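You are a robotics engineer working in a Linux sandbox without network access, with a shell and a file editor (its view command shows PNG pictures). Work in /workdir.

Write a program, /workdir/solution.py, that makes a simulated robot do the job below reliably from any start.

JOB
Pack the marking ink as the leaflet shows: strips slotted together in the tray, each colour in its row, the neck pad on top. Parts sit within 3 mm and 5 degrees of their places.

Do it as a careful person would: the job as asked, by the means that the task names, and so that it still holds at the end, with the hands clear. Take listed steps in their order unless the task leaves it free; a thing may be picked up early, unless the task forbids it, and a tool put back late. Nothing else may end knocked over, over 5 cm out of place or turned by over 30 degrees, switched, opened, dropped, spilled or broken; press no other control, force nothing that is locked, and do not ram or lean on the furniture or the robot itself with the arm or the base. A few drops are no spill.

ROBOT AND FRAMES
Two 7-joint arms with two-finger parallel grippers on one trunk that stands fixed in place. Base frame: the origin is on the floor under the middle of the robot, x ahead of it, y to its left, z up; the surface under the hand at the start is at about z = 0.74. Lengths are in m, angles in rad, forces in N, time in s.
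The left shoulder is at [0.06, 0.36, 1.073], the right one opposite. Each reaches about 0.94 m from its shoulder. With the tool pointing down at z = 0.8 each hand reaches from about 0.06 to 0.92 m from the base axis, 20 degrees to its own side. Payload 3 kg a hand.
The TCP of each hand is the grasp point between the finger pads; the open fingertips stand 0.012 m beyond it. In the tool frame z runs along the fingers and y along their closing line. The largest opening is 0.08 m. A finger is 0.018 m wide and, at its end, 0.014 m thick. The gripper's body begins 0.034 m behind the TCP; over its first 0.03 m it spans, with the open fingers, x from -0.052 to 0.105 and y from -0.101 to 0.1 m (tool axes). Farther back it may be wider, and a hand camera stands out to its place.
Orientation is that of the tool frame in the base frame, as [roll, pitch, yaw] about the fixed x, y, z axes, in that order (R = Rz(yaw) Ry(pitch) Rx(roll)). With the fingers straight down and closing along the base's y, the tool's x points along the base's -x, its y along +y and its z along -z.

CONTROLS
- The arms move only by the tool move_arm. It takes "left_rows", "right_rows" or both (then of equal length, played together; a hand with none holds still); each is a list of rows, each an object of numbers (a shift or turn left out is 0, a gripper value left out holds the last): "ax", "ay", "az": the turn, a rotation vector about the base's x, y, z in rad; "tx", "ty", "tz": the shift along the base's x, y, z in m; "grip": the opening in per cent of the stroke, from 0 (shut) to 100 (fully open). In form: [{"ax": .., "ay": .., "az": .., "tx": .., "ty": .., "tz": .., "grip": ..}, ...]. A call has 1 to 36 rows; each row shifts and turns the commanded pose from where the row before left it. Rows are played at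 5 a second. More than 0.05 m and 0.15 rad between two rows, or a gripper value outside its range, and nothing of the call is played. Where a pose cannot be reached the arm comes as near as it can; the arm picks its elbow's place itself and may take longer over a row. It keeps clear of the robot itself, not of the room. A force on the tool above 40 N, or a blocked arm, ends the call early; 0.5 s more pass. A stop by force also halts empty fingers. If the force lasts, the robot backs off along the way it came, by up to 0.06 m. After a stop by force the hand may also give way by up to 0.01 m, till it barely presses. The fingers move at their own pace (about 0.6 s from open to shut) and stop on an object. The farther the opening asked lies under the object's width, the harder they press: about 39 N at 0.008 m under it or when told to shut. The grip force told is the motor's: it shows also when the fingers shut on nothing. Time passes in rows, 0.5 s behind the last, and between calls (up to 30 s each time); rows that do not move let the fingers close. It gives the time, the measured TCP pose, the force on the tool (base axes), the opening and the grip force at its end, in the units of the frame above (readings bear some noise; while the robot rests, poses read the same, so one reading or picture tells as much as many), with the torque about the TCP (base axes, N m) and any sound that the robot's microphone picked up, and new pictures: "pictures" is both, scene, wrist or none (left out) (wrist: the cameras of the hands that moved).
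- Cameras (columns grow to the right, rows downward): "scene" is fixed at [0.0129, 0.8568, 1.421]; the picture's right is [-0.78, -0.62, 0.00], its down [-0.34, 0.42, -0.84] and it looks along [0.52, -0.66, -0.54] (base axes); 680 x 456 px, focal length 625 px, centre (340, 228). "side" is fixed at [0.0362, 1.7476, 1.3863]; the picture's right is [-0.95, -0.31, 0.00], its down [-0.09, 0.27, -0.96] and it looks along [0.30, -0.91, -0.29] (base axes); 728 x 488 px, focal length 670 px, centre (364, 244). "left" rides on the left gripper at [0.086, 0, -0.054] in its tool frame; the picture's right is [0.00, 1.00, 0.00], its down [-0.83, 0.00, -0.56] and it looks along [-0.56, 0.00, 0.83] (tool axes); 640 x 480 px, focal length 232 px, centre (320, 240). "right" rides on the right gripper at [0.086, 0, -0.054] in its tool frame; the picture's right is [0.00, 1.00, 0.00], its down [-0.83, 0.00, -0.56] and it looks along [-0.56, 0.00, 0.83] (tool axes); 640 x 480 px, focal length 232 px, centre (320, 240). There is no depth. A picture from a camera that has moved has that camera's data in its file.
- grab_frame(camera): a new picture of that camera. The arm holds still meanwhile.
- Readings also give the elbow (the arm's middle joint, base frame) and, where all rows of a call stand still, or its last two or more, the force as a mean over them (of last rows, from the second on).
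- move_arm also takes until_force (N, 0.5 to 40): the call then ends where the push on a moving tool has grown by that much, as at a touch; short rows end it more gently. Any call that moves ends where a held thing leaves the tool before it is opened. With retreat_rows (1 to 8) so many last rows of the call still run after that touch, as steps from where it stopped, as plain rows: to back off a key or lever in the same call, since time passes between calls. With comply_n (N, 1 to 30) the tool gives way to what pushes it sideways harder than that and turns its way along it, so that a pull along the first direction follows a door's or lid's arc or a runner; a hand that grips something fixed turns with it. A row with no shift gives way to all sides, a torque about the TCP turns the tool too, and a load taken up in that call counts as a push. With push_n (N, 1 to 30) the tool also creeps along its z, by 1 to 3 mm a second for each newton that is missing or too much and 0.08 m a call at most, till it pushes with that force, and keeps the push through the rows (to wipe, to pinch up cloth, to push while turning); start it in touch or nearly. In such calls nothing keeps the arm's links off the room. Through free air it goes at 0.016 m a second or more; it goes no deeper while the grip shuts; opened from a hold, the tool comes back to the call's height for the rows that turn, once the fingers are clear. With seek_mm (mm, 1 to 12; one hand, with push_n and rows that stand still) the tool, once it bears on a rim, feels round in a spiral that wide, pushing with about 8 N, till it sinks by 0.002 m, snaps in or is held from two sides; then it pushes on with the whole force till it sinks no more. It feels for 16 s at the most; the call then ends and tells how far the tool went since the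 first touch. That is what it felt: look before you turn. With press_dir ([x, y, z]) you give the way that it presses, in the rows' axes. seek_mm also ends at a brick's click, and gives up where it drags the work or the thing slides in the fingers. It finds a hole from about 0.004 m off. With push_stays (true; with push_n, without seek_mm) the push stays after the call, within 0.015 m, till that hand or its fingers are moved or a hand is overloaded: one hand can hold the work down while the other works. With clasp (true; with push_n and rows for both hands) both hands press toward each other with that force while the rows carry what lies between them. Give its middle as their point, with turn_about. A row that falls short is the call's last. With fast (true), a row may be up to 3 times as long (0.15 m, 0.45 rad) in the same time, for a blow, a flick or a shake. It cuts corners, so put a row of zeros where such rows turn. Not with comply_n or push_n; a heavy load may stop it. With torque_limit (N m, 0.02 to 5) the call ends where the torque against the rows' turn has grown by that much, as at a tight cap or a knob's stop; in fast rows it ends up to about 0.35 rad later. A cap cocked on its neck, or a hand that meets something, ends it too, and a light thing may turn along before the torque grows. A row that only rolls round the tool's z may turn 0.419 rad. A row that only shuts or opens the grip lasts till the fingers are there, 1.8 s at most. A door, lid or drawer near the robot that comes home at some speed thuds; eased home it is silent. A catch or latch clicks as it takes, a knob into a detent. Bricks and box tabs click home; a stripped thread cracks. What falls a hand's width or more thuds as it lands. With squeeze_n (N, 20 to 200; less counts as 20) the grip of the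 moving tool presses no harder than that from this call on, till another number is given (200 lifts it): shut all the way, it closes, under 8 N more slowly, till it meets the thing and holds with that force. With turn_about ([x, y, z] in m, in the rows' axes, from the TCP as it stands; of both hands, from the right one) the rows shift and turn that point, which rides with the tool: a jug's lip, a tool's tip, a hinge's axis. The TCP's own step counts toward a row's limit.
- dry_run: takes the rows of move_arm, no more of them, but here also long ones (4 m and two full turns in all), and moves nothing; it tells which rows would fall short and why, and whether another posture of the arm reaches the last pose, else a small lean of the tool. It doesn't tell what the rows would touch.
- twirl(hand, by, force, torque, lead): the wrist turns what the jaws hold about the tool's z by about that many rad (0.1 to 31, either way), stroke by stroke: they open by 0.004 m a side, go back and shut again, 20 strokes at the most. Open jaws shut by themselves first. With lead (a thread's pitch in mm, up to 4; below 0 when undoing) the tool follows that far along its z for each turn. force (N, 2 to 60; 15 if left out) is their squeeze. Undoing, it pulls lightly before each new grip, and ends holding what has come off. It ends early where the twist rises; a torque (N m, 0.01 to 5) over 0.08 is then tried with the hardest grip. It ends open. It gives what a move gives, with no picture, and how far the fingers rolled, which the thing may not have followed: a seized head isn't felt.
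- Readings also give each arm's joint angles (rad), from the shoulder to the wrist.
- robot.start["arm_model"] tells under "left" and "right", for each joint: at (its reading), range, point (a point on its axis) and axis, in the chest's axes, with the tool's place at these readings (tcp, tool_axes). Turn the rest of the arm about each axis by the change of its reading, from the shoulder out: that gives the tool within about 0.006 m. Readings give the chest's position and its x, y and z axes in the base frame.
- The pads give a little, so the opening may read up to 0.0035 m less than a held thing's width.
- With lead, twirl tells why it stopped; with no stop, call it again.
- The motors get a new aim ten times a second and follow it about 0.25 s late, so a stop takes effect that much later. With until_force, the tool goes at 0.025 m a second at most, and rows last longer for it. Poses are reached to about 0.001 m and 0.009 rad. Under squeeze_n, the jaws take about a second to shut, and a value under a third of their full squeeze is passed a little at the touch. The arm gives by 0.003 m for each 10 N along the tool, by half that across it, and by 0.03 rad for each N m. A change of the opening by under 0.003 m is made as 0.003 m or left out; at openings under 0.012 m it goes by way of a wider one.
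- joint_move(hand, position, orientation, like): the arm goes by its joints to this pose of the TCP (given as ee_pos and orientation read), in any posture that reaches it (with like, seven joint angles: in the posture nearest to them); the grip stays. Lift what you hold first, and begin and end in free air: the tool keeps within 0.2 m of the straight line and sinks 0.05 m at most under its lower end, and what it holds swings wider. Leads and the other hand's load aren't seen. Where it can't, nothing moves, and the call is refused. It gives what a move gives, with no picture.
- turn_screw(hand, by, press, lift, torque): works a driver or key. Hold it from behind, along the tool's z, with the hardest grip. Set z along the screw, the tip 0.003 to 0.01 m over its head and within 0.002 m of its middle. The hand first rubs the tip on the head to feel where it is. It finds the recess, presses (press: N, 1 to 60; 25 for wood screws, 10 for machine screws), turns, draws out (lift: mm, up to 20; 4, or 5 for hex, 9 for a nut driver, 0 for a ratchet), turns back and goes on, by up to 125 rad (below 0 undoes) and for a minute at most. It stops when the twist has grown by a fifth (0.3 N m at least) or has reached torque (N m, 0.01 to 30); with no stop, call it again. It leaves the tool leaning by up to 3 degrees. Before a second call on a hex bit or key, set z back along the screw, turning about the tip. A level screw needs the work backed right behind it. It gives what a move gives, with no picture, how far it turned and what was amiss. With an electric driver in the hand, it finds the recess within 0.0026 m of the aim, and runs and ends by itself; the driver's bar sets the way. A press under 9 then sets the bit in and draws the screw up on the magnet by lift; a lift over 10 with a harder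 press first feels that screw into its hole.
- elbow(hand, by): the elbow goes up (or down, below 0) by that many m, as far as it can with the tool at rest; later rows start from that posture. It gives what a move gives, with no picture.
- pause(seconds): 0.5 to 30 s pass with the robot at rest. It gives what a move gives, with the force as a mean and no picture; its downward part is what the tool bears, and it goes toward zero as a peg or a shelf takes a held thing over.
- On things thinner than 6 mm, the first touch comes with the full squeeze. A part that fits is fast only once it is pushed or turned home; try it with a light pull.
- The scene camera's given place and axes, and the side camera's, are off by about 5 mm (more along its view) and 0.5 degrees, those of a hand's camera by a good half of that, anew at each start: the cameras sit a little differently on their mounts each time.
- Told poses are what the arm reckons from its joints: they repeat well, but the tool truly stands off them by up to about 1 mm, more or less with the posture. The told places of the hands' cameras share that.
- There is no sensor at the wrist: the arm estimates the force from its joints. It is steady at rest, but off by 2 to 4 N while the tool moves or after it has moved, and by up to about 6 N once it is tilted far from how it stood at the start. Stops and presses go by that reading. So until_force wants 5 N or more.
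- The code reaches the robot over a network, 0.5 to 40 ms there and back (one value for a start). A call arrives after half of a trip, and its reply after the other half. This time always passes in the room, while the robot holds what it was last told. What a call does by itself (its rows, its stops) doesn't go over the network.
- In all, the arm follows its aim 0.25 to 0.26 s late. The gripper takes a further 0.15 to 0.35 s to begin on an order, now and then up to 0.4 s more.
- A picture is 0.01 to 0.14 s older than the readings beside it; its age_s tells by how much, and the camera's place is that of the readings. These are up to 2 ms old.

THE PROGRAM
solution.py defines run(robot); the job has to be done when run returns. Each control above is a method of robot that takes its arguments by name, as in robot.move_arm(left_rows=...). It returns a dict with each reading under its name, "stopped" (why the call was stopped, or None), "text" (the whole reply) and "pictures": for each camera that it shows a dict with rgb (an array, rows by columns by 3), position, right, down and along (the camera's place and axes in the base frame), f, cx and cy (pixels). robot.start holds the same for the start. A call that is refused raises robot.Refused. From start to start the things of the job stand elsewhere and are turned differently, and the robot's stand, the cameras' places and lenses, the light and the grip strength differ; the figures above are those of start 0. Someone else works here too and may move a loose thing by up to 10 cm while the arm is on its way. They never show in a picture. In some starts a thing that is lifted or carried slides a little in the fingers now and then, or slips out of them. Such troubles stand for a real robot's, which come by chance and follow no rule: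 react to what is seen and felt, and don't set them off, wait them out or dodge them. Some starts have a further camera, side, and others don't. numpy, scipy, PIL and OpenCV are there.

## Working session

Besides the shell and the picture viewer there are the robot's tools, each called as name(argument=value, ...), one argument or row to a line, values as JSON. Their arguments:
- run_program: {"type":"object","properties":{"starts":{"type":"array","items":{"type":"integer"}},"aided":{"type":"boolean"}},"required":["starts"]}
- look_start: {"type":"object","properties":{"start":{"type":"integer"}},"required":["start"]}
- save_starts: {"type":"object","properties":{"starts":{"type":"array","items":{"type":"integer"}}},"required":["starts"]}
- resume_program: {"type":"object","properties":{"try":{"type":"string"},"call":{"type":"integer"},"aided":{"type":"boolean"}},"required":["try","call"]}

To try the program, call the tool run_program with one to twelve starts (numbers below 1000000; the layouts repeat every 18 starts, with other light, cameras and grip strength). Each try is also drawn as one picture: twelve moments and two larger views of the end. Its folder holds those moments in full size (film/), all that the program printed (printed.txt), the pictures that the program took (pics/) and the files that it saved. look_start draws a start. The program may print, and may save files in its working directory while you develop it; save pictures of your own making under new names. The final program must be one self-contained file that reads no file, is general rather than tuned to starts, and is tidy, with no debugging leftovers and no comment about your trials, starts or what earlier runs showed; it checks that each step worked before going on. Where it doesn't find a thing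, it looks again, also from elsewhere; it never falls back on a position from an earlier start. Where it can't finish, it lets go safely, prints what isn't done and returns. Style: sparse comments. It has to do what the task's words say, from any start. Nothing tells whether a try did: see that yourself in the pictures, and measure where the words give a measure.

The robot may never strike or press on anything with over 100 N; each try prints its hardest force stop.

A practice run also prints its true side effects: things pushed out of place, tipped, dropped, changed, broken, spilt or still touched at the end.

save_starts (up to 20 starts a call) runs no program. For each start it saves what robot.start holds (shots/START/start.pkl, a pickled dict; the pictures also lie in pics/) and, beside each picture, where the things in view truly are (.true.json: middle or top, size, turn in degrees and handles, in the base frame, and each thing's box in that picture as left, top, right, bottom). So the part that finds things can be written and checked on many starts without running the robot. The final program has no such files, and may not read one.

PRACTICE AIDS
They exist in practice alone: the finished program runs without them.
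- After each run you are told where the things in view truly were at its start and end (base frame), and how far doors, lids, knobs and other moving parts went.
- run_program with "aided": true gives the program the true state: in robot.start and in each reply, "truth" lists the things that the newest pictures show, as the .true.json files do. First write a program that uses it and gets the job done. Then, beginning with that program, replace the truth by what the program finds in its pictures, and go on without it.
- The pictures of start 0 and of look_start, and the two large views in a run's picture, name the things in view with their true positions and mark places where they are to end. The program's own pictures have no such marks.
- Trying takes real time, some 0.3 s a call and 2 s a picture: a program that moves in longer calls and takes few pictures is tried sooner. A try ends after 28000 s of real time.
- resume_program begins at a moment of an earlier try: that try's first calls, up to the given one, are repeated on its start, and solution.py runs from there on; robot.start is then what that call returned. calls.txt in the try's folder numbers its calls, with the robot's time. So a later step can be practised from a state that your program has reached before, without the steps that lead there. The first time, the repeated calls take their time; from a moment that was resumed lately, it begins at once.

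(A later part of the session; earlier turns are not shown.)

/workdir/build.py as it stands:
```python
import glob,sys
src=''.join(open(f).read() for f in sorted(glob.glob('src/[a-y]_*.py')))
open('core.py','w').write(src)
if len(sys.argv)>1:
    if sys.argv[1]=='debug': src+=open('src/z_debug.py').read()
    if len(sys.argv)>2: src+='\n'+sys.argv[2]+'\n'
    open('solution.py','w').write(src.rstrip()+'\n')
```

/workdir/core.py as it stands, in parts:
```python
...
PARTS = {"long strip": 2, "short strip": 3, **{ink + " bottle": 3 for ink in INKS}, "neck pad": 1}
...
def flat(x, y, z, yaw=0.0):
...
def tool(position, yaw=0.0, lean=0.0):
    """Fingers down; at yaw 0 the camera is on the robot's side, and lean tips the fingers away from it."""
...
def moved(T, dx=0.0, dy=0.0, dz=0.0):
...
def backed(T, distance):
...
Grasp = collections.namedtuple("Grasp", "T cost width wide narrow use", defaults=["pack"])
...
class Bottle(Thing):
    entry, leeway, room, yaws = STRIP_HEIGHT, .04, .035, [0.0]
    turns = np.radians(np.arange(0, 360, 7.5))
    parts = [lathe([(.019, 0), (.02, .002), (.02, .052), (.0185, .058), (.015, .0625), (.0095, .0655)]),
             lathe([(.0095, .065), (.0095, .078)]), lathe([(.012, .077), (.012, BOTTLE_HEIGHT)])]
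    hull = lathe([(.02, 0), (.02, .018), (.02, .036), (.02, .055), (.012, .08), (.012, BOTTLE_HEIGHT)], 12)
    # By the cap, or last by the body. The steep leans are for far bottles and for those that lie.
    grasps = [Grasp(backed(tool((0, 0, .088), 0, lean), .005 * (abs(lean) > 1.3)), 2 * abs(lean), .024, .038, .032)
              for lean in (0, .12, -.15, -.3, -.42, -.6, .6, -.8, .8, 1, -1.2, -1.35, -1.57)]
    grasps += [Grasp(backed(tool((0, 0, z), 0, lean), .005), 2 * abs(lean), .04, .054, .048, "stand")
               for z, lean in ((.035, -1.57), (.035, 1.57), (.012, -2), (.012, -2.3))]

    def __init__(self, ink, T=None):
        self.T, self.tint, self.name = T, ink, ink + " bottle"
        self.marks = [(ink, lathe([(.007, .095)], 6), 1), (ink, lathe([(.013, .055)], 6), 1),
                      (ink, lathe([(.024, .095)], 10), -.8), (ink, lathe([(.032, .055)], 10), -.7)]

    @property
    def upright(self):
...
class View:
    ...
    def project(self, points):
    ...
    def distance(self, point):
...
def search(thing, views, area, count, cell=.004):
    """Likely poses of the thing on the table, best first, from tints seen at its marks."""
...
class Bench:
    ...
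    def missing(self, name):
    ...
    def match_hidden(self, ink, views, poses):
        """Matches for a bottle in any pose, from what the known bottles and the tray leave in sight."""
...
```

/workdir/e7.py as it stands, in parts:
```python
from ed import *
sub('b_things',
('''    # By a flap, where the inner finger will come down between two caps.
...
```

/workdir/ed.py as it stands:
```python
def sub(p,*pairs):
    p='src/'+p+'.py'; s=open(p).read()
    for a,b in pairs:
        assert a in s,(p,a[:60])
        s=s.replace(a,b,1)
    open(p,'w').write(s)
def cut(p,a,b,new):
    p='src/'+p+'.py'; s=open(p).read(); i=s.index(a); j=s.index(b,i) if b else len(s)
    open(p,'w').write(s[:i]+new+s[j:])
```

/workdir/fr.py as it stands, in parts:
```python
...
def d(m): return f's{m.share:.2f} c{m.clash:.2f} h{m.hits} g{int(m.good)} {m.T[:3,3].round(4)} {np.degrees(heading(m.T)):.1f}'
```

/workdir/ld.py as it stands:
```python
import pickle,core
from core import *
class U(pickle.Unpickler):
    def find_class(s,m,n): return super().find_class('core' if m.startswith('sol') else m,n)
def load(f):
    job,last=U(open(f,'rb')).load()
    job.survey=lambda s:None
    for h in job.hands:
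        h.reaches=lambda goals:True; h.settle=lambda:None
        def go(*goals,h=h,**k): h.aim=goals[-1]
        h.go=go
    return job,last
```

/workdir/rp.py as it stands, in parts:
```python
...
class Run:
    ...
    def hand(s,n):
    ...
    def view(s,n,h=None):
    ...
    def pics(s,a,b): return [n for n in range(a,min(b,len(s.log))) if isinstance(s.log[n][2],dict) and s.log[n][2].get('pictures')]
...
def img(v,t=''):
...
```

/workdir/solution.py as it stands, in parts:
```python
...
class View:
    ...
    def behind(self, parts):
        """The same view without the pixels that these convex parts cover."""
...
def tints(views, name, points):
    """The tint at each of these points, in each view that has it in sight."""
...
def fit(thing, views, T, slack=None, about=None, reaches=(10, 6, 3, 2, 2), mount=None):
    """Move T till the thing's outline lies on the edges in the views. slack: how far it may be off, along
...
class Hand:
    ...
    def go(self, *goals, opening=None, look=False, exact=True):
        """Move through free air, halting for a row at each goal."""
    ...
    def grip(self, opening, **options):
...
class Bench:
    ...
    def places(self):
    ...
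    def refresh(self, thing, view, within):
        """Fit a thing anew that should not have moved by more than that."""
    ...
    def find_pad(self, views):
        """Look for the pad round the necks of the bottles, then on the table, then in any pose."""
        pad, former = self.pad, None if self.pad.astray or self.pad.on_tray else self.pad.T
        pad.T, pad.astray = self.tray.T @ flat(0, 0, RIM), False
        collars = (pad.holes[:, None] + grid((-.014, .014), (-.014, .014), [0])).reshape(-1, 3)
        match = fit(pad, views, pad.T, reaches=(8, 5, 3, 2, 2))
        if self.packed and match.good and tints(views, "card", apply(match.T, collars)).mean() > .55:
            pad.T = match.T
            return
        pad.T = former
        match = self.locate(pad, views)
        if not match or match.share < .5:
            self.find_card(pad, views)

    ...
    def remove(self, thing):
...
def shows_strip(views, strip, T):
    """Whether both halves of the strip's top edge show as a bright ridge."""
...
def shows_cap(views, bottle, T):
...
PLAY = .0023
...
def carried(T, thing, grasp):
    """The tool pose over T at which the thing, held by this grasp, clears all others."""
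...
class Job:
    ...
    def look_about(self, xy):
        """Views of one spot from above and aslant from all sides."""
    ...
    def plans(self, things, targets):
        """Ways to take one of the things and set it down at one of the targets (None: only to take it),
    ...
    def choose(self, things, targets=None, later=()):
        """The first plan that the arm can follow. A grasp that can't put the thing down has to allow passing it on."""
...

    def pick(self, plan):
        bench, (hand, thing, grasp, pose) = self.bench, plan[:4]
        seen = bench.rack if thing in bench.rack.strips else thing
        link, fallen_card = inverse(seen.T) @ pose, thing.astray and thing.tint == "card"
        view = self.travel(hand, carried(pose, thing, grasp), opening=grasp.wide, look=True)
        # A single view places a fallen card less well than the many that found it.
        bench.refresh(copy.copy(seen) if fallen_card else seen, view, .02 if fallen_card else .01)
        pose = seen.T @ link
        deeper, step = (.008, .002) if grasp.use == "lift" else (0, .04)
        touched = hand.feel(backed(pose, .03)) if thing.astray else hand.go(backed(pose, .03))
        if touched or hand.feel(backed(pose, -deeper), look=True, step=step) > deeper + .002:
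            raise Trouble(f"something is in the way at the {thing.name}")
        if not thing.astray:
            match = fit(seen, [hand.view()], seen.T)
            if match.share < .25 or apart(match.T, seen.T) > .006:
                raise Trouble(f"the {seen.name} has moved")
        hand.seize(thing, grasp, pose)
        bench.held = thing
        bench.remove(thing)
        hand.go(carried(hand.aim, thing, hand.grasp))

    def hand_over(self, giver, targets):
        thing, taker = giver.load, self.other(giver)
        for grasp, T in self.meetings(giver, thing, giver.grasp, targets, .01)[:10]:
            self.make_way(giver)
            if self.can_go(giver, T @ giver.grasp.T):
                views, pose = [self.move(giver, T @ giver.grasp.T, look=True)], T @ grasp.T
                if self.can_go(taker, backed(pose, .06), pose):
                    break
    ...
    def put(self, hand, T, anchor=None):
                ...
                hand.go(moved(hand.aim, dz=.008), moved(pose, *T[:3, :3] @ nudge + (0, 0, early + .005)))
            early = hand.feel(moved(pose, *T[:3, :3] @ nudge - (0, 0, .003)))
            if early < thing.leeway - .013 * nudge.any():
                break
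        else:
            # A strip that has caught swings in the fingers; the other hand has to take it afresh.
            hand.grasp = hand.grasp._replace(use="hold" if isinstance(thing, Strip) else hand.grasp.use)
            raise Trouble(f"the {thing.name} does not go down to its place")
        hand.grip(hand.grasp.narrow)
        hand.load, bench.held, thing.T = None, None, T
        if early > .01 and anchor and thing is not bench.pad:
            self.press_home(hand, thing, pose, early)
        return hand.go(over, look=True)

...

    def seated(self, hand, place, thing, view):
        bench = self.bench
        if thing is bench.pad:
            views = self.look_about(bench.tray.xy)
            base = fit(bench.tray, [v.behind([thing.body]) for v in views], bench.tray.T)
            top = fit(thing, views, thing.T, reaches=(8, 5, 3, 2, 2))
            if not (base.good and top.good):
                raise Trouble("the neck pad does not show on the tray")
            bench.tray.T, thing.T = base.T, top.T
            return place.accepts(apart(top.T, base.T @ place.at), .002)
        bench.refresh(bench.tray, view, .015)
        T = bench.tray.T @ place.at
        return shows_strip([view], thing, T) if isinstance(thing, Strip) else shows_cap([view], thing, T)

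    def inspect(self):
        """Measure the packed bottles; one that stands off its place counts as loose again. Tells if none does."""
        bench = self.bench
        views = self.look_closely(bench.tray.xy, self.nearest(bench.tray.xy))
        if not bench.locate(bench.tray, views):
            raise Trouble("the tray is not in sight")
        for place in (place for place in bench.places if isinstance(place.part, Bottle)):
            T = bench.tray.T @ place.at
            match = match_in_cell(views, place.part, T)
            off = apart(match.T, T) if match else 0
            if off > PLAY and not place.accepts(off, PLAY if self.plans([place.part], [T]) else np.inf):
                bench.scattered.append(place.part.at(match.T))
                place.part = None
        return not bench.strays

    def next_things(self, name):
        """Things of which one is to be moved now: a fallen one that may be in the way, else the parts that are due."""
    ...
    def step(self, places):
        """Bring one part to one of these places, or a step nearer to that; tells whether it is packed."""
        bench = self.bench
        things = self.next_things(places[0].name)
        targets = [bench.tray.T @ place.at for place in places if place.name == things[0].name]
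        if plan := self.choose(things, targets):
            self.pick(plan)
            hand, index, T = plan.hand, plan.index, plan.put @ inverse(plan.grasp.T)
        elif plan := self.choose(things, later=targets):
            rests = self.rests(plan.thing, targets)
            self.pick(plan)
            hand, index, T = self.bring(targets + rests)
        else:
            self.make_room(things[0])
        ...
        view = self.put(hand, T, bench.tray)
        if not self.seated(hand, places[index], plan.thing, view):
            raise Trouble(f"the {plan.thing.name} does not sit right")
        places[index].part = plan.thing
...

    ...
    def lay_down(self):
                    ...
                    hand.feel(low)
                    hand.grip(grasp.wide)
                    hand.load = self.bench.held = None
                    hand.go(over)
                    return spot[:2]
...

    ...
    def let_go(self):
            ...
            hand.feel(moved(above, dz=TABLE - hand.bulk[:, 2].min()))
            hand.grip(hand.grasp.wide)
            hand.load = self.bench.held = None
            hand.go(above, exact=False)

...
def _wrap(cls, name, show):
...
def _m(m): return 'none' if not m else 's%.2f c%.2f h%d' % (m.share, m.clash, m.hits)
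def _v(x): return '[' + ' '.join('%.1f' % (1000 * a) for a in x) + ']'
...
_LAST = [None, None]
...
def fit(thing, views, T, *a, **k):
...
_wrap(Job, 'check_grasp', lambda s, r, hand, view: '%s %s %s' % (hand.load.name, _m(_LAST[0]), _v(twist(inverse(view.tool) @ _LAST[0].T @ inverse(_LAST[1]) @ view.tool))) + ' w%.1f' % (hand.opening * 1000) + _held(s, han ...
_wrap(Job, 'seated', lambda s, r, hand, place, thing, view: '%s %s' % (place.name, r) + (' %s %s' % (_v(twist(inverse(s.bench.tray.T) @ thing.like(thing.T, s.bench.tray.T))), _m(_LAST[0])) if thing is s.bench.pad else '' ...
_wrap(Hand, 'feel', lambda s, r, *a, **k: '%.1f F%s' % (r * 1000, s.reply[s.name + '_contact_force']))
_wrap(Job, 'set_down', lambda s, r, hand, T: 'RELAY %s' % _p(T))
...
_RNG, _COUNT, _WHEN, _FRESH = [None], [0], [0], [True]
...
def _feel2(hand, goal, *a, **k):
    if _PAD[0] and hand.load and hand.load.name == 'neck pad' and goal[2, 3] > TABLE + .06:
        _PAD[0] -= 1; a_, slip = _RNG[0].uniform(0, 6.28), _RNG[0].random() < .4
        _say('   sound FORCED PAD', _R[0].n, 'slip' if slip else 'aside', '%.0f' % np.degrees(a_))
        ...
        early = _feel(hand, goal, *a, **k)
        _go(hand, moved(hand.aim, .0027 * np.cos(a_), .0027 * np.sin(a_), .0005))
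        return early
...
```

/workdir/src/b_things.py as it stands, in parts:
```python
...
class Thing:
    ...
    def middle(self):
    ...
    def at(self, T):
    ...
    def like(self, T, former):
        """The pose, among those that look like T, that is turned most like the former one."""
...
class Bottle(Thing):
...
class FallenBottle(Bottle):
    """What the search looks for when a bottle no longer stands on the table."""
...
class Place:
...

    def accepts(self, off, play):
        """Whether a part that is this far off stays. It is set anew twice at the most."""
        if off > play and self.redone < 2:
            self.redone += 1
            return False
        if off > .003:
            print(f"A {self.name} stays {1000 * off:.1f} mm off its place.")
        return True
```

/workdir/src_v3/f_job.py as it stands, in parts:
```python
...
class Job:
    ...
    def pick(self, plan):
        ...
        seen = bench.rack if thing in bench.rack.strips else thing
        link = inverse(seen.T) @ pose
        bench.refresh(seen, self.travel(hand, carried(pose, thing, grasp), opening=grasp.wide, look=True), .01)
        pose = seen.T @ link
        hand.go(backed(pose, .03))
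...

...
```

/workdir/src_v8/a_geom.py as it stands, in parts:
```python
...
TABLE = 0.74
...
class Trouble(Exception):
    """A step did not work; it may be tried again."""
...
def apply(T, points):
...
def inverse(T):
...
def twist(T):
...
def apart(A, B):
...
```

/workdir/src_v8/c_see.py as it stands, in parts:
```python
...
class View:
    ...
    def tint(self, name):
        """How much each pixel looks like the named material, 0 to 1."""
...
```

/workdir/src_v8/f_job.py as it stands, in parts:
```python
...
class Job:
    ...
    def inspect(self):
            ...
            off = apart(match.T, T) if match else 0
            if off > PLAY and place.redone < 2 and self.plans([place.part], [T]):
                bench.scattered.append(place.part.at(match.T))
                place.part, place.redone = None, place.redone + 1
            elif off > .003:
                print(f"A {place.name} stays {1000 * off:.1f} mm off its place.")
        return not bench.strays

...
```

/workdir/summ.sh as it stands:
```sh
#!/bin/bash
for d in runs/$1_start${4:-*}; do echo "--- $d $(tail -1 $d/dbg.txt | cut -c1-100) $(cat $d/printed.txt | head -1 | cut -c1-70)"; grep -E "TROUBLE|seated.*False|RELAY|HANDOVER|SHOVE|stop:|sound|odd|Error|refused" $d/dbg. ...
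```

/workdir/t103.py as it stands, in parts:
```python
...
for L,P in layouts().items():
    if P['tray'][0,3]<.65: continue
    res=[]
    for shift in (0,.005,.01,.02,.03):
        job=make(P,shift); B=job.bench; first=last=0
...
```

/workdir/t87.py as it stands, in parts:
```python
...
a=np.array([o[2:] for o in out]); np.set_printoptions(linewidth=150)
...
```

```bash
cd /workdir && cat > e8.py <<'E'
from ed import *
sub('b_things',
('''    grasps += [Grasp(backed(tool((0, 0, z), 0, lean), .005), 2 * abs(lean), .04, .054, .048, "stand")
''','''    grasps += [Grasp(tool((0, 0, z), 0, lean), .5 + 2 * abs(lean), .024, .038, .032)
               for z, lean in ((.092, -.5), (.094, -.56))]
    grasps += [Grasp(backed(tool((0, 0, z), 0, lean), .005), 2 * abs(lean), .04, .054, .048, "stand")
'''))
E
python e8.py && python build.py && sed -i 's/<.65: continue/<.72: continue/; s/(0,.005,.01,.02,.03)/(0,.005,.01,.015,.02,.03,.04)/' t103.py && python t103.py; python t80.py 043_start272 395 409 2>&1 | cut -c1-170; grep -E "^(39[5-9]|40[0-9]) " runs/043_start272/dbg.txt | grep -v locate | cut -c1-150
```

```text
2 [0.73 0.08] ['0/0', '0/0', '0/0', '0/0', '0/0', '0/0', '0/0']
3 [0.75 0.01] ['0/0', '0/0', '0/0', '0/0', '0/0', '0/0', '0/0']
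10 [0.78 0.05] ['0/0', '0/0', '0/0', '1/1', '1/1', '1/1', '1/1']
395 move_arm l 11 [ 0.645 -0.073  0.95 ] [180   0 163] J [ 0.11  0.83  0.75  1.36 -0.58  1.18  0.63] w0.080 
396 move_arm l 15 [0.66  0.461 1.06 ] [-180  -11  111] J [-0.97  0.37  0.97  1.78 -0.51  1.27 -1.04] w0.080 
397 move_arm l 12 [0.42  0.119 1.061] [-180  -17  111] J [-0.64 -0.52  1.17  2.26  0.27  1.35 -0.87] w0.080 
398 move_arm l 13 [0.33  0.5   1.121] [ 180    0 -180] J [-0.94 -0.89  0.36  2.65  0.28  1.35 -0.76] w0.080 
399 move_arm r 13 [ 0.42 -0.1   1.06] [-180  -17 -111] J [ 0.33 -0.16  0.35  2.23 -0.11  1.31 -0.5 ] w0.080 
400 move_arm r 12 [ 0.7   -0.401  1.06 ] [-180   -6 -123] J [-0.04  0.32 -0.    1.66 -0.1   1.22 -1.  ] w0.080 
401 dry_run right 18 every row is in reach
402 move_arm r 12 [ 0.718 -0.011  0.88 ] [-180    0 -177] J [ 0.47  0.83  0.02  1.31 -0.02  1.    0.45] w0.013 
403 move_arm r 2 [ 0.717 -0.011  0.863] [-180    0 -177] J [ 0.47  0.86  0.02  1.31 -0.02  0.97  0.45] w0.013 
404 move_arm r 2 [ 0.717 -0.011  0.833] [ 180    0 -177] J [ 0.47  0.9   0.03  1.31 -0.02  0.93  0.45] w0.013 
405 move_arm r 1 [ 0.717 -0.011  0.832] [ 180    0 -177] J [ 0.47  0.9   0.03  1.31 -0.02  0.93  0.45] w0.002 
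406 move_arm r 3 [ 0.717 -0.011  0.879] [ 180    0 -177] J [ 0.47  0.83  0.03  1.31 -0.02  1.    0.45] w0.002 
407 dry_run right 2 every row is in reach
408 move_arm r 3 [0.711 0.047 0.878] [ 180    0 -177] J [ 0.54  0.93  0.04  1.14 -0.03  1.07  0.52] w0.002 
409 dry_run right 12 every row is in reach
395 720s seated neck pad False [-1.6 2.9 70.0 0.0 0.0 -4.6] s0.68 c0.00 h528
400 736s take_stock True 
400 736s survey odd: [] seen  pad (0.7380,0.0844,0.8100,-87.3)
401 736s choose == right neck pad grasp 0.50 lean -0.00/-0.00 roll 0.00 pick 0.657 put 0.654
402 740s refresh neck pad (0.7371,0.0848,0.8100,-87.0) s0.61 c0.00 h50 d1.0
404 743s feel 0.0 F[1.7, 0.8, 1.5]
408 746s check_grasp neck pad s0.60 c0.00 h40 [0.1 0.8 -0.1 4.7 3.0 0.2] w2.3
408 746s refresh tray (0.7447,0.1018,0.7400,-78.3) s0.47 c0.39 h90 d20.9
```

```bash
cd /workdir && python - <<'E'
from rp import *
R=Run('043_start272'); ns=R.pics(401,409)
cv2.imwrite('v/a.png',np.hstack([cv2.resize(img(R.view(n),n),(426,320)) for n in ns[-3:]])); print(ns)
E
```

```text
[402, 404, 408]
```

View /workdir/v/a.png

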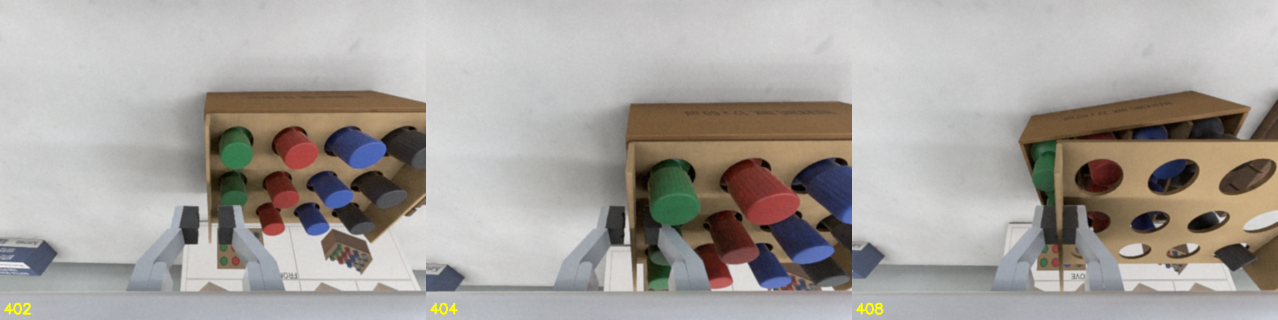

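```bash
cd /workdir && cat > e9.py <<'E'
from ed import *
sub('b_things',
('''
    def accepts(self, off, play):
        """Whether a part that is this far off stays. It is set anew twice at the most."""
        if off > play and self.redone < 2:
            self.redone += 1
            return False
        if off > .003:
            print(f"A {self.name} stays {1000 * off:.1f} mm off its place.")
        return True
''','''
    def report(self, off):
        if off > .003:
            print(f"A {self.name} stays {1000 * off:.1f} mm off its place.")
'''))
sub('e_job',
('''        match = fit(pad, views, pad.T, reaches=(8, 5, 3, 2, 2))
        if self.packed and match.good and tints(views, "card", apply(match.T, collars)).mean() > .55:
            pad.T = match.T
            return
''','''        if len(self.packed) == len(self.places) - 1:
            match = fit(pad, views, pad.T, reaches=(8, 5, 3, 2, 2))
            if match.good and tints(views, "card", apply(match.T, collars)).mean() > .55:
                pad.T = match.T
                return
'''))
sub('f_job',
('''            if off > PLAY and not place.accepts(off, PLAY if self.plans([place.part], [T]) else np.inf):
                bench.scattered.append(place.part.at(match.T))
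                place.part = None
''','''            if off > PLAY and place.redone < 2 and self.plans([place.part], [T]):
                bench.scattered.append(place.part.at(match.T))
                place.part, place.redone = None, place.redone + 1
            else:
                place.report(off)
'''),
('''    def pick(self, plan):
''','''    def take(self, plan):
'''),
('''        link, fallen_card = inverse(seen.T) @ pose, thing.astray and thing.tint == "card"
''','''        link = inverse(seen.T) @ pose
        unclear = thing.tint == "card" and thing.astray or thing is bench.pad and thing.on_tray
'''),
('''        # A single view places a fallen card less well than the many that found it.
        bench.refresh(copy.copy(seen) if fallen_card else seen, view, .02 if fallen_card else .01)
''','''        # A single view places a fallen or half hidden card less well than the many that found it.
        bench.refresh(copy.copy(seen) if unclear else seen, view, .02 if unclear else .01)
'''),
('''        bench.remove(thing)
        hand.go(carried(hand.aim, thing, hand.grasp))
''','''        bench.remove(thing)

    def pick(self, plan):
        self.take(plan)
        plan.hand.go(carried(plan.hand.aim, plan.thing, plan.hand.grasp))

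    def release(self, hand, opening):
        hand.grip(opening)
        hand.load = self.bench.held = None
'''),
('''        hand.grip(hand.grasp.narrow)
        hand.load, bench.held, thing.T = None, None, T
''','''        self.release(hand, hand.grasp.narrow)
        thing.T = T
'''),
('''                    hand.grip(grasp.wide)
                    hand.load = self.bench.held = None
''','''                    self.release(hand, grasp.wide)
'''),
('''            hand.grip(hand.grasp.wide)
            hand.load = self.bench.held = None
''','''            self.release(hand, hand.grasp.wide)
'''),
('''        things = self.next_things(places[0].name)
''','''        if bench.pad.on_tray:
            return self.centre_pad(places[0])
        things = self.next_things(places[0].name)
'''),
('''        if not self.seated(hand, places[index], plan.thing, view):
''','''        if plan.thing is bench.pad:
            return False
        if not self.seated(places[index], plan.thing, view):
'''))
cut('f_job','    def seated(self','    def inspect(self','''    def seated(self, place, thing, view):
        self.bench.refresh(self.bench.tray, view, .015)
        T = self.bench.tray.T @ place.at
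        return shows_strip([view], thing, T) if isinstance(thing, Strip) else shows_cap([view], thing, T)

    def centre_pad(self, place):
        """Measure the pad on the tray and tell whether it stays so, or else slide it to its place.
        Lifted, it could catch under the caps."""
        tray, pad = self.bench.tray, self.bench.pad
        views = self.look_about(tray.xy)
        base = fit(tray, [view.behind([pad.body]) for view in views], tray.T)
        top = fit(pad, views, pad.T, reaches=(8, 5, 3, 2, 2))
        if not (base.good and top.good):
            raise Trouble("the neck pad does not show on the tray")
        tray.T, pad.T = base.T, top.T
        T = pad.like(tray.T @ place.at, pad.T)
        if apart(pad.T, T) > .002 and place.redone < 2 and (plan := self.choose([pad])):
            hand, place.redone = plan.hand, place.redone + 1
            self.take(plan)
            hand.go(T @ hand.grasp.T)
            self.release(hand, hand.grasp.narrow)
            pad.T = T
            hand.go(carried(hand.aim, pad, hand.grasp))
            return False
        place.report(apart(pad.T, T))
        place.part = pad
        return True

''')
sub('z_debug',
("""_wrap(Job, 'seated', lambda s, r, hand, place, thing, view: '%s %s' % (place.name, r) + (' %s %s' % (_v(twist(inverse(s.bench.tray.T) @ thing.like(thing.T, s.bench.tray.T))), _m(_LAST[0])) if thing is s.bench.pad else ''))
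""","""_wrap(Job, 'seated', lambda s, r, place, thing, view: '%s %s' % (place.name, r))
_wrap(Job, 'centre_pad', lambda s, r, place: 'seated neck pad %s %s' % (r, _v(twist(inverse(s.bench.tray.T) @ s.bench.pad.like(s.bench.pad.T, s.bench.tray.T)))))
"""),
("slip = _RNG[0].uniform(0, 6.28), _RNG[0].random() < .4","slip = _RNG[0].uniform(0, 6.28), _RNG[0].random() < .3"),
(".0027 * np.cos(a_), .0027 * np.sin(a_)",".0033 * np.cos(a_), .0033 * np.sin(a_)"),
("goal[2, 3] > TABLE + .06:","goal[2, 3] > TABLE + .06 and not hand.load.on_tray:"))
E
python e9.py && python build.py && grep -n "def like" -A6 src/b_things.py; grep -n "def apart" -A5 src/a_geom.py; python build.py debug "_PAD[0]=1" && cp solution.py sol044.py
```

```text
53:    def like(self, T, former):
54-        """The pose, among those that look like T, that is turned most like the former one."""
55-        return T if former is None else max(self.variants(T), key=lambda V: np.trace(V[:3, :3].T @ former[:3, :3]))
56-
57-
58-class Tray(Thing):
59-    name, tint = "tray", "card"
87:def apart(A, B):
88-    return np.linalg.norm(A[:3, 3] - B[:3, 3])
89-
90-
91-def unit(vector):
92-    return vector / max(np.linalg.norm(vector), 1e-9)
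```

```bash
cd /workdir && cat > e10.py <<'E'
from ed import *
sub('f_job',
('''        T = pad.like(tray.T @ place.at, pad.T)
        if apart(pad.T, T) > .002 and place.redone < 2 and (plan := self.choose([pad])):
            hand, place.redone = plan.hand, place.redone + 1
            self.take(plan)
''','''        off = apart(pad.T, tray.T @ place.at)
        if off > .002 and place.redone < 2 and (plan := self.choose([pad])):
            hand, place.redone = plan.hand, place.redone + 1
            T = pad.like(tray.T @ place.at, plan.pick @ inverse(plan.grasp.T))
            self.take(plan)
'''),
("place.report(apart(pad.T, T))","place.report(off)"))
E
python e10.py && python build.py debug "_PAD[0]=1" && cp solution.py sol044.py
```

```text
(no output)
```

run_program(
  starts=[280,272,298,285,282],
  aided=true,
)

```text
start 280: the program ran to its end; ended at 886 s after 443 calls; force stops 0; side effects: none; picture: runs/044_start280/film.png
truly, at the start (base frame, m): bottle tray middle [0.78, 0.053, 0.775], turned 118.0 degrees; long strip middle [0.713, 0.327, 0.785], turned -116.0 degrees; long strip middle [0.749, 0.31, 0.785], turned -116.0 degrees; short strip middle [0.605, 0.379, 0.785], turned -116.0 degrees; short strip middle [0.641, 0.362, 0.785], turned -116.0 degrees; short strip middle [0.677, 0.344, 0.785], turned -116.0 degrees; black marking ink bottle middle [0.873, -0.283, 0.788], turned 135.0 degrees; black marking ink bottle middle [0.823, -0.414, 0.788], turned -171.0 degrees; black marking ink bottle middle [0.756, -0.144, 0.788], turned -7.0 degrees; blue marking ink bottle middle [0.803, -0.341, 0.788], turned -81.0 degrees; blue marking ink bottle middle [0.52, -0.194, 0.788], turned 118.0 degrees; blue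 marking ink bottle middle [0.504, -0.286, 0.788], turned 87.0 degrees; red marking ink bottle middle [0.689, -0.415, 0.788], turned -11.0 degrees; red marking ink bottle middle [0.485, -0.054, 0.788], turned 134.0 degrees; red marking ink bottle middle [0.739, -0.248, 0.788], turned 148.0 degrees; green marking ink bottle middle [0.845, -0.12, 0.788], turned 151.0 degrees
truly, at the end (base frame, m): bottle tray middle [0.782, 0.05, 0.775], turned 117.0 degrees; long strip middle [0.762, 0.038, 0.777], turned 117.0 degrees; long strip middle [0.804, 0.06, 0.777], turned 117.0 degrees; short strip middle [0.761, 0.091, 0.777], turned -153.0 degrees; short strip middle [0.782, 0.049, 0.777], turned -153.0 degrees; short strip middle [0.804, 0.007, 0.777], turned 27.0 degrees; black marking ink bottle middle [0.792, 0.132, 0.792], turned -145.0 degrees; black marking ink bottle middle [0.75, 0.111, 0.792], turned -137.0 degrees; black marking ink bottle middle [0.709, 0.09, 0.792], turned 21.0 degrees; blue marking ink bottle middle [0.812, 0.09, 0.792], turned 29.0 degrees; blue marking ink bottle middle [0.73, 0.05, 0.792], turned 140.0 degrees; blue marking ink bottle middle [0.77, 0.07, 0.792], turned 119.0 degrees; red marking ink bottle middle [0.792, 0.03, 0.792], turned 158.0 degrees; red marking ink bottle middle [0.751, 0.008, 0.792], turned 146.0 degrees; red marking ink bottle middle [0.835, 0.05, 0.792], turned 47.0 degrees; green marking ink bottle middle [0.857, 0.007, 0.792], turned -139.0 degrees

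start 272: the program ran to its end; ended at 643 s after 364 calls; force stops 0; side effects: none; picture: runs/044_start272/film.png
truly, at the start (base frame, m): bottle tray middle [0.732, 0.082, 0.775], turned -87.0 degrees; long strip middle [0.775, 0.384, 0.785], turned -85.0 degrees; long strip middle [0.815, 0.387, 0.785], turned -85.0 degrees; short strip middle [0.656, 0.374, 0.785], turned -85.0 degrees; short strip middle [0.696, 0.377, 0.785], turned -85.0 degrees; short strip middle [0.736, 0.38, 0.785], turned -85.0 degrees; black marking ink bottle middle [0.466, -0.072, 0.788], turned -43.0 degrees; black marking ink bottle middle [0.763, -0.214, 0.788], turned -179.0 degrees; black marking ink bottle middle [0.476, -0.171, 0.788], turned 8.0 degrees; blue marking ink bottle middle [0.853, 0.051, 0.788], turned 23.0 degrees; blue marking ink bottle middle [0.531, 0.012, 0.788], turned -134.0 degrees; blue marking ink bottle middle [0.567, -0.246, 0.788], turned -170.0 degrees; red marking ink bottle middle [0.668, -0.091, 0.788], turned 23.0 degrees; red marking ink bottle middle [0.593, -0.121, 0.788], turned 21.0 degrees; red marking ink bottle middle [0.918, -0.154, 0.788], turned 88.0 degrees; green marking ink bottle middle [0.665, -0.17, 0.788], turned -39.0 degrees
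truly, at the end (base frame, m): bottle tray middle [0.736, 0.081, 0.775], turned -87.0 degrees; long strip middle [0.713, 0.08, 0.777], turned -87.0 degrees; long strip middle [0.76, 0.083, 0.777], turned -87.0 degrees; short strip middle [0.733, 0.128, 0.777], turned 3.0 degrees; short strip middle [0.736, 0.082, 0.777], turned 3.0 degrees; short strip middle [0.739, 0.034, 0.777], turned 3.0 degrees; black marking ink bottle middle [0.732, 0.151, 0.792], turned -17.0 degrees; black marking ink bottle middle [0.78, 0.155, 0.792], turned -116.0 degrees; black marking ink bottle middle [0.685, 0.149, 0.792], turned 41.0 degrees; blue marking ink bottle middle [0.735, 0.104, 0.792], turned 94.0 degrees; blue marking ink bottle middle [0.688, 0.102, 0.792], turned -139.0 degrees; blue marking ink bottle middle [0.782, 0.108, 0.792], turned -167.0 degrees; red marking ink bottle middle [0.737, 0.057, 0.792], turned 18.0 degrees; red marking ink bottle middle [0.691, 0.054, 0.792], turned 24.0 degrees; red marking ink bottle middle [0.786, 0.06, 0.792], turned 107.0 degrees; green marking ink bottle middle [0.693, 0.008, 0.792], turned -6.0 degrees

start 298: the program ran to its end; ended at 689 s after 352 calls; force stops 0; side effects: none; picture: runs/044_start298/film.png
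truly, at the start (base frame, m): bottle tray middle [0.78, 0.053, 0.775], turned 118.0 degrees; long strip middle [0.713, 0.327, 0.785], turned -116.0 degrees; long strip middle [0.749, 0.31, 0.785], turned -116.0 degrees; short strip middle [0.605, 0.379, 0.785], turned -116.0 degrees; short strip middle [0.641, 0.362, 0.785], turned -116.0 degrees; short strip middle [0.677, 0.344, 0.785], turned -116.0 degrees; black marking ink bottle middle [0.873, -0.283, 0.788], turned 135.0 degrees; black marking ink bottle middle [0.823, -0.414, 0.788], turned -171.0 degrees; black marking ink bottle middle [0.756, -0.144, 0.788], turned -7.0 degrees; blue marking ink bottle middle [0.803, -0.341, 0.788], turned -81.0 degrees; blue marking ink bottle middle [0.52, -0.194, 0.788], turned 118.0 degrees; blue marking ink bottle middle [0.504, -0.286, 0.788], turned 87.0 degrees; red marking ink bottle middle [0.689, -0.415, 0.788], turned -11.0 degrees; red marking ink bottle middle [0.485, -0.054, 0.788], turned 134.0 degrees; red marking ink bottle middle [0.739, -0.248, 0.788], turned 148.0 degrees; green marking ink bottle middle [0.845, -0.12, 0.788], turned 151.0 degrees
truly, at the end (base frame, m): bottle tray middle [0.781, 0.052, 0.775], turned 118.0 degrees; long strip middle [0.76, 0.041, 0.777], turned 118.0 degrees; long strip middle [0.802, 0.063, 0.777], turned 118.0 degrees; short strip middle [0.759, 0.093, 0.777], turned -152.0 degrees; short strip middle [0.781, 0.051, 0.777], turned -152.0 degrees; short strip middle [0.803, 0.01, 0.777], turned 28.0 degrees; black marking ink bottle middle [0.79, 0.136, 0.792], turned -150.0 degrees; black marking ink bottle middle [0.749, 0.114, 0.792], turned -137.0 degrees; black marking ink bottle middle [0.707, 0.092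, 0.792], turned 7.0 degrees; blue marking ink bottle middle [0.812, 0.095, 0.792], turned 29.0 degrees; blue marking ink bottle middle [0.728, 0.05, 0.792], turned 146.0 degrees; blue marking ink bottle middle [0.77, 0.072, 0.792], turned 122.0 degrees; red marking ink bottle middle [0.793, 0.032, 0.792], turned 160.0 degrees; red marking ink bottle middle [0.751, 0.008, 0.792], turned 147.0 degrees; red marking ink bottle middle [0.834, 0.053, 0.792], turned 49.0 degrees; green marking ink bottle middle [0.857, 0.013, 0.792], turned -143.0 degrees

start 285: the program ran to its end; ended at 772 s after 410 calls; force stops 0; side effects: none; picture: runs/044_start285/film.png
truly, at the start (base frame, m): bottle tray middle [0.677, 0.136, 0.775], turned -178.0 degrees; long strip middle [0.656, 0.351, 0.785], turned -90.0 degrees; long strip middle [0.696, 0.351, 0.785], turned -90.0 degrees; short strip middle [0.536, 0.352, 0.785], turned -90.0 degrees; short strip middle [0.576, 0.351, 0.785], turned -90.0 degrees; short strip middle [0.616, 0.351, 0.785], turned -90.0 degrees; black marking ink bottle middle [0.824, -0.131, 0.788], turned 9.0 degrees; black marking ink bottle middle [0.66, -0.163, 0.788], turned -24.0 degrees; black marking ink bottle middle [0.719, -0.235, 0.788], turned -169.0 degrees; blue marking ink bottle middle [0.636, -0.071, 0.788], turned 86.0 degrees; blue marking ink bottle middle [0.821, -0.207, 0.788], turned -5.0 degrees; blue marking ink bottle middle [0.597, -0.382, 0.788], turned -20.0 degrees; red marking ink bottle middle [0.685, -0.36, 0.788], turned -62.0 degrees; red marking ink bottle middle [0.622, 0.0, 0.788], turned -103.0 degrees; red marking ink bottle middle [0.531, -0.247, 0.788], turned -144.0 degrees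; green marking ink bottle middle [0.446, -0.107, 0.788], turned -14.0 degrees
truly, at the end (base frame, m): bottle tray middle [0.679, 0.135, 0.775], turned -178.0 degrees; long strip middle [0.678, 0.159, 0.777], turned 2.0 degrees; long strip middle [0.68, 0.111, 0.777], turned 2.0 degrees; short strip middle [0.632, 0.133, 0.777], turned -88.0 degrees; short strip middle [0.679, 0.135, 0.777], turned -88.0 degrees; short strip middle [0.726, 0.137, 0.777], turned -88.0 degrees; black marking ink bottle middle [0.748, 0.137, 0.792], turned 57.0 degrees; black marking ink bottle middle [0.748, 0.184, 0.792], turned 9.0 degrees; black marking ink bottle middle [0.749, 0.09, 0.792], turned 21.0 degrees; blue marking ink bottle middle [0.702, 0.135, 0.792], turned 102.0 degrees; blue marking ink bottle middle [0.701, 0.183, 0.792], turned 42.0 degrees; blue marking ink bottle middle [0.703, 0.089, 0.792], turned 27.0 degrees; red marking ink bottle middle [0.657, 0.088, 0.792], turned -23.0 degrees; red marking ink bottle middle [0.653, 0.18, 0.792], turned 18.0 degrees; red marking ink bottle middle [0.656, 0.135, 0.792], turned -113.0 degrees; green marking ink bottle middle [0.608, 0.132, 0.792], turned 3.0 degrees

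start 282: the program ran to its end; ended at 1072 s after 323 calls; force stops 0; side effects: none; picture: runs/044_start282/film.png
truly, at the start (base frame, m): bottle tray middle [0.645, 0.154, 0.775], turned -124.0 degrees; long strip middle [0.629, 0.393, 0.785], turned -125.0 degrees; long strip middle [0.662, 0.37, 0.785], turned -125.0 degrees; short strip middle [0.531, 0.462, 0.785], turned -125.0 degrees; short strip middle [0.564, 0.439, 0.785], turned -125.0 degrees; short strip middle [0.597, 0.416, 0.785], turned -125.0 degrees; black marking ink bottle middle [0.807, 0.001, 0.788], turned 62.0 degrees; black marking ink bottle middle [0.592, -0.185, 0.788], turned -71.0 degrees; black marking ink bottle middle [0.52, -0.29, 0.788], turned 57.0 degrees; blue marking ink bottle middle [0.765, -0.122, 0.788], turned -18.0 degrees; blue marking ink bottle middle [0.516, -0.074, 0.788], turned -124.0 degrees; blue marking ink bottle middle [0.41, -0.254, 0.788], turned -44.0 degrees; red marking ink bottle middle [0.686, -0.016, 0.788], turned -130.0 degrees; red marking ink bottle middle [0.433, -0.092, 0.788], turned -170.0 degrees; red marking ink bottle middle [0.36, -0.092, 0.788], turned -154.0 degrees; green marking ink bottle middle [0.366, 0.004, 0.788], turned 132.0 degrees
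truly, at the end (base frame, m): bottle tray middle [0.646, 0.154, 0.775], turned -124.0 degrees; long strip middle [0.626, 0.166, 0.777], turned -124.0 degrees; long strip middle [0.665, 0.141, 0.777], turned 56.0 degrees; short strip middle [0.619, 0.114, 0.777], turned 147.0 degrees; short strip middle [0.646, 0.154, 0.777], turned 147.0 degrees; short strip middle [0.671, 0.193, 0.777], turned 147.0 degrees; black marking ink bottle middle [0.807, 0.001, 0.788], turned 62.0 degrees; black marking ink bottle middle [0.646, 0.238, 0.792], turned -37.0 degrees; black marking ink bottle middle [0.454, -0.289, 0.76], turned 88.0 degrees; blue marking ink bottle middle [0.765, -0.122, 0.788], turned -18.0 degrees; blue marking ink bottle middle [0.516, -0.074, 0.788], turned -124.0 degrees; blue marking ink bottle middle [0.41, -0.254, 0.788], turned -44.0 degrees; red marking ink bottle middle [0.686, -0.016, 0.788], turned -130.0 degrees; red marking ink bottle middle [0.433, -0.092, 0.788], turned -170.0 degrees; red marking ink bottle middle [0.36, -0.092, 0.788], turned -154.0 degrees; green marking ink bottle middle [0.366, 0.004, 0.788], turned 132.0 degrees
Stopped, since not all parts can be found. Not packed: 2 x black bottle, 3 x blue bottle, 3 x red bottle, 3 x green bottle, 1 x neck pad
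```

```bash
cd /workdir && for s in 280 272 298 285; do echo "-- $s $(grep -c 'left the' runs/044_start$s/dbg.txt)"; grep -E "FORCED|TROUBLE|seated neck" runs/044_start$s/dbg.txt | grep -v "forced drop\|left the" | sed "s/!! TROUBLE/!!/; s/   sound //; s/centre_pad seated//" | cut -c1-100 | head -6; done; ./summ.sh 044 130 8 282; grep take_stock runs/044_start282/dbg.txt | head -5; python - <<'E'
from rp import *
R=Run('044_start282'); import re
n0=int(re.search(r'TROUBLE (\d+)',R.txt).group(1)); P=np.array([[.454,-.289,.76]])
ns=sorted(R.pics(n0,n0+60),key=lambda n:R.view(n).distance(P[0]))[:6]; ims=[]
for n in ns:
    v=R.view(n); u=v.project(P)[0]; x,y=int(np.clip(u[0]-106,0,427)),int(np.clip(u[1]-80,0,320)); ims.append(cv2.resize(img(v)[y:y+160,x:x+213],(426,320)))
cv2.imwrite('v/a.png',np.vstack([np.hstack(ims[:3]),np.hstack(ims[3:])])); print(n0,ns)
E
```

```text
-- 280 4
FORCED PAD 398 aside 265
426 858s  neck pad False [-0.0 -0.0 70.0 0.0 0.0 -0.0]
442 881s  neck pad True [1.7 -0.2 70.0 0.0 0.0 -2.0]
-- 272 2
FORCED PAD 315 aside 33
345 613s  neck pad False [0.0 0.0 70.0 0.0 0.0 -0.0]
363 638s  neck pad True [0.1 -0.1 70.0 0.0 0.0 5.2]
-- 298 2
FORCED PAD 325 slip 110
351 684s  neck pad True [0.8 0.9 70.0 0.0 0.0 2.3]
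-- 285 4
FORCED PAD 361 aside 306
391 740s  neck pad False [0.0 0.0 70.0 0.0 0.0 -0.0]
409 768s  neck pad True [-0.7 -0.0 70.0 0.0 0.0 -4.6]
--- runs/044_start282 END 323 1071.7 Stopped, since not all parts can be found. Not packed: 2 x black bottl
   stop: 105 195.0 stopped in row 4 left hand: the held thing left the tool; the commanded pose is now the measured o
!! 105 195.0 step stopped in row 4 left hand: the held thing left the tool; the commanded pose is now the measured one
!! 179 518.4 survey not all parts can be found
!! 250 792.8 survey not all parts can be found
!! 322 1068.3 survey not all parts can be found
27 45s take_stock True 
111 214s take_stock False 
133 255s take_stock False 
154 303s take_stock False 
159 343s take_stock False 
105 [115, 119, 117, 129, 127, 131]
```

View /workdir/v/a.png

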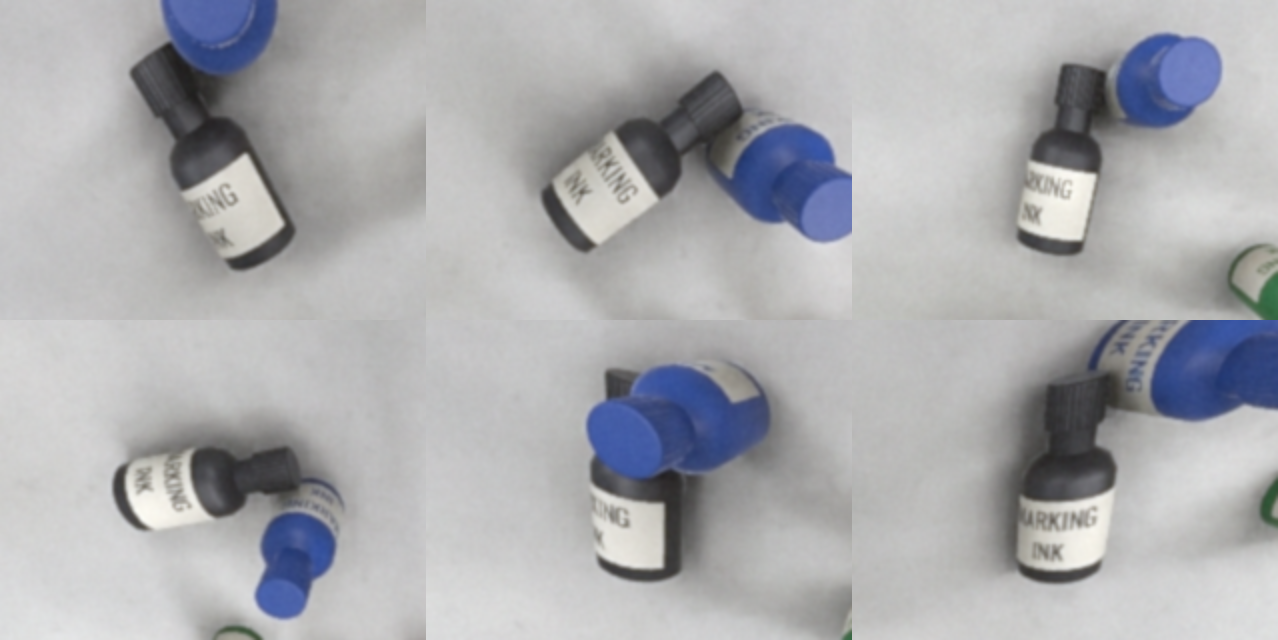

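```bash
cd /workdir && python replay2.py sol044 044_start282 133 j282.pkl | tail -1; grep -n "class FallenBottle" -A32 src/b_things.py; cat > t105.py <<'E'
from ld import *
from fr import d
job,(B,views,former)=load('j282.pkl'); print(len(views),[(b.name[:3],b.middle[:2].round(2).tolist()) for b in B.scattered if b.tint=='black'], {n:B.missing(n) for n in PARTS if B.missing(n)})
bottles=[t for t in B.things() if isinstance(t,Bottle)]
high=[v.behind([b.body for b in bottles]) for v in views]; low=[v.behind([B.tray.body]) for v in high]
model=Bottle('black')
for T in search(FallenBottle('black',FallenBottle.lies[0]),low,B.area,10): print(model.at(T).middle.round(3),round(np.degrees(np.arctan2(T[1,2],T[0,2]))))
for m in B.match_hidden('black',views,[]): print(d(m),model.at(m.T).middle.round(3))
E
python t105.py
```

```text
219:class FallenBottle(Bottle):
220-    """What the search looks for when a bottle no longer stands on the table."""
221-    yaws = np.radians(np.arange(0, 360, 15))
222-    lies = [tipped(np.radians(tilt), height) for tilt, height in (
223-        (90, .02), (90, .045), (90, .09), (90, .12), (65, .045), (65, .095), (30, .065), (30, .11),
224-        (0, .065), (0, .125))]
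225-
226-    def __init__(self, ink, lie):
227-        super().__init__(ink)
228-        self.lie = lie
229-        self.marks = [(name, apply(lie, grid([0], ys, zs)), weight) for name, ys, zs, weight in (
230-            (ink, [0], (.06, .07, .08, .09), 1), (ink, (-.012, .012), [.052], .8), (ink, [0], [.115], -.4),
231-            (ink, (-.024, .024), (.075, .09), -.8), ("bare", (-.01, .01), (.003, .02, .035), -.4))]
232-
233-
234-def on_sheet(us, vs):
235-    """Points of the leaflet, which leans back by 30 degrees; u to its reader's right, v up the slant."""
236-    return np.array([(v * .5, -u, v * .866) for u in us for v in vs])
237-
238-
239-class Leaflet(Thing):
240-    """Known by its 'from above' panel, whose middle is at u = 0."""
241-    name, tint = "leaflet", "print"
242-    yaws = np.radians(np.arange(-60, 61, 4))
243-    turns = (0,)
244-    rows = [on_sheet([u], (.0305, .0525, .0745)) for u in (-.033, -.011, .011, .033)]
245-    parts = [on_sheet((-.045, .045), (.019, .087))]
246-    marks = [("ink", np.vstack(rows), 1.5), ("card", on_sheet((-.022, 0, .022), (.0415, .0635)), .7),
247-             ("print", on_sheet((-.04, -.02, 0, .02, .04), (.024, .082)), .5),
248-             ("print", on_sheet((-.053, .053), (.0305, .0525, .0745)), -1),
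249-             ("print", on_sheet((-.03, 0, .03), (.011, .095)), -1)]
250-    hull = on_sheet(np.linspace(-.315, .113, 36), np.linspace(0, .31, 28))
251-
15 [('bla', [0.81, 0.0])] {'black bottle': 1, 'red bottle': 1}
[ 0.432 -0.28   0.76 ] -60
[0.927 0.79  0.76 ] 180
[ 0.456 -0.497  0.76 ] 90
[0.95  0.783 0.76 ] 150
[ 0.428 -0.497  0.76 ] 90
[0.89  0.783 0.76 ] 30
[ 0.484 -0.497  0.76 ] 90
[ 0.412 -0.283  0.76 ] -90
[ 0.449 -0.27   0.76 ] 0
[ 0.4   -0.497  0.76 ] 90
```

```bash
cd /workdir && cat > t106.py <<'E'
from ld import *
from fr import d
from rp import img
job,(B,views,former)=load('j282.pkl')
print([(b.name[:3],b.middle[:2].round(3).tolist()) for b in B.scattered])
P=np.array([[.454,-.289,.76]]); ims=[]
for v in sorted(views,key=lambda v:v.distance(P[0]))[:12:3]:
    u=v.project(P)[0]; x,y=int(np.clip(u[0]-106,0,427)),int(np.clip(u[1]-80,0,320))
    ims.append(np.vstack([cv2.resize(a[y:y+160,x:x+213],(320,240)) for a in (img(v),np.dstack([v.tint('black')*255]*3).astype(np.uint8))]))
cv2.imwrite('v/a.png',np.hstack(ims))
f=FallenBottle('black',FallenBottle.lies[0])
for a in (165,170,175,180):
    T=flat(.454,-.289,TABLE,np.radians(a)); T=moved(T,*(P[0]-apply(T@f.lie,(0,0,.048)))*(1,1,0))
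    print(a,[round(float(tints(views,n,apply(T,p)).mean()),2) for n,p,w in f.marks])
for T in [b.T for b in former if b.tint=='red']: print('red',d(fit(Bottle('red'),views,T,reaches=(5,3,2))))
E
python t106.py; sed -n '/^def search/,/^def /p' src/c_see.py | tail -12
```

```text
[('bla', [0.807, 0.002]), ('blu', [0.41, -0.253]), ('blu', [0.516, -0.073]), ('blu', [0.765, -0.121]), ('red', [0.433, -0.091]), ('red', [0.359, -0.091]), ('gre', [0.365, 0.005]), ('gre', [0.505, -0.153]), ('gre', [0.698, -0.111])]
165 [0.76, 0.79, 0.06, 0.21, 0.7]
170 [0.78, 0.75, 0.0, 0.2, 0.67]
175 [0.79, 0.72, 0.0, 0.18, 0.66]
180 [0.79, 0.75, 0.0, 0.27, 0.64]
red s0.90 c0.00 h399 g1 [ 0.4333 -0.091   0.74  ] 0.0
red s0.77 c0.00 h216 g1 [ 0.6859 -0.0151  0.74  ] 0.0
red s0.90 c0.00 h384 g1 [ 0.3596 -0.0915  0.74  ] 0.0
                score += layer(name, round(height * 200) / 200)[i:i + shape[0], j:j + shape[1]] * (weight / len(points))
        turned[score > best] = yaw
        best = np.maximum(best, score)
    poses = []
    while len(poses) < count and best.max() > .3:
        i, j = np.unravel_index(best.argmax(), shape)
        poses.append(flat(*(corner + cell * (edge + np.array([i, j]))), TABLE, turned[i, j]) @ thing.lie)
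        cv2.circle(best, (int(j), int(i)), int(.025 / cell), 0, -1)
    return poses


def support(edges, views, known):
```

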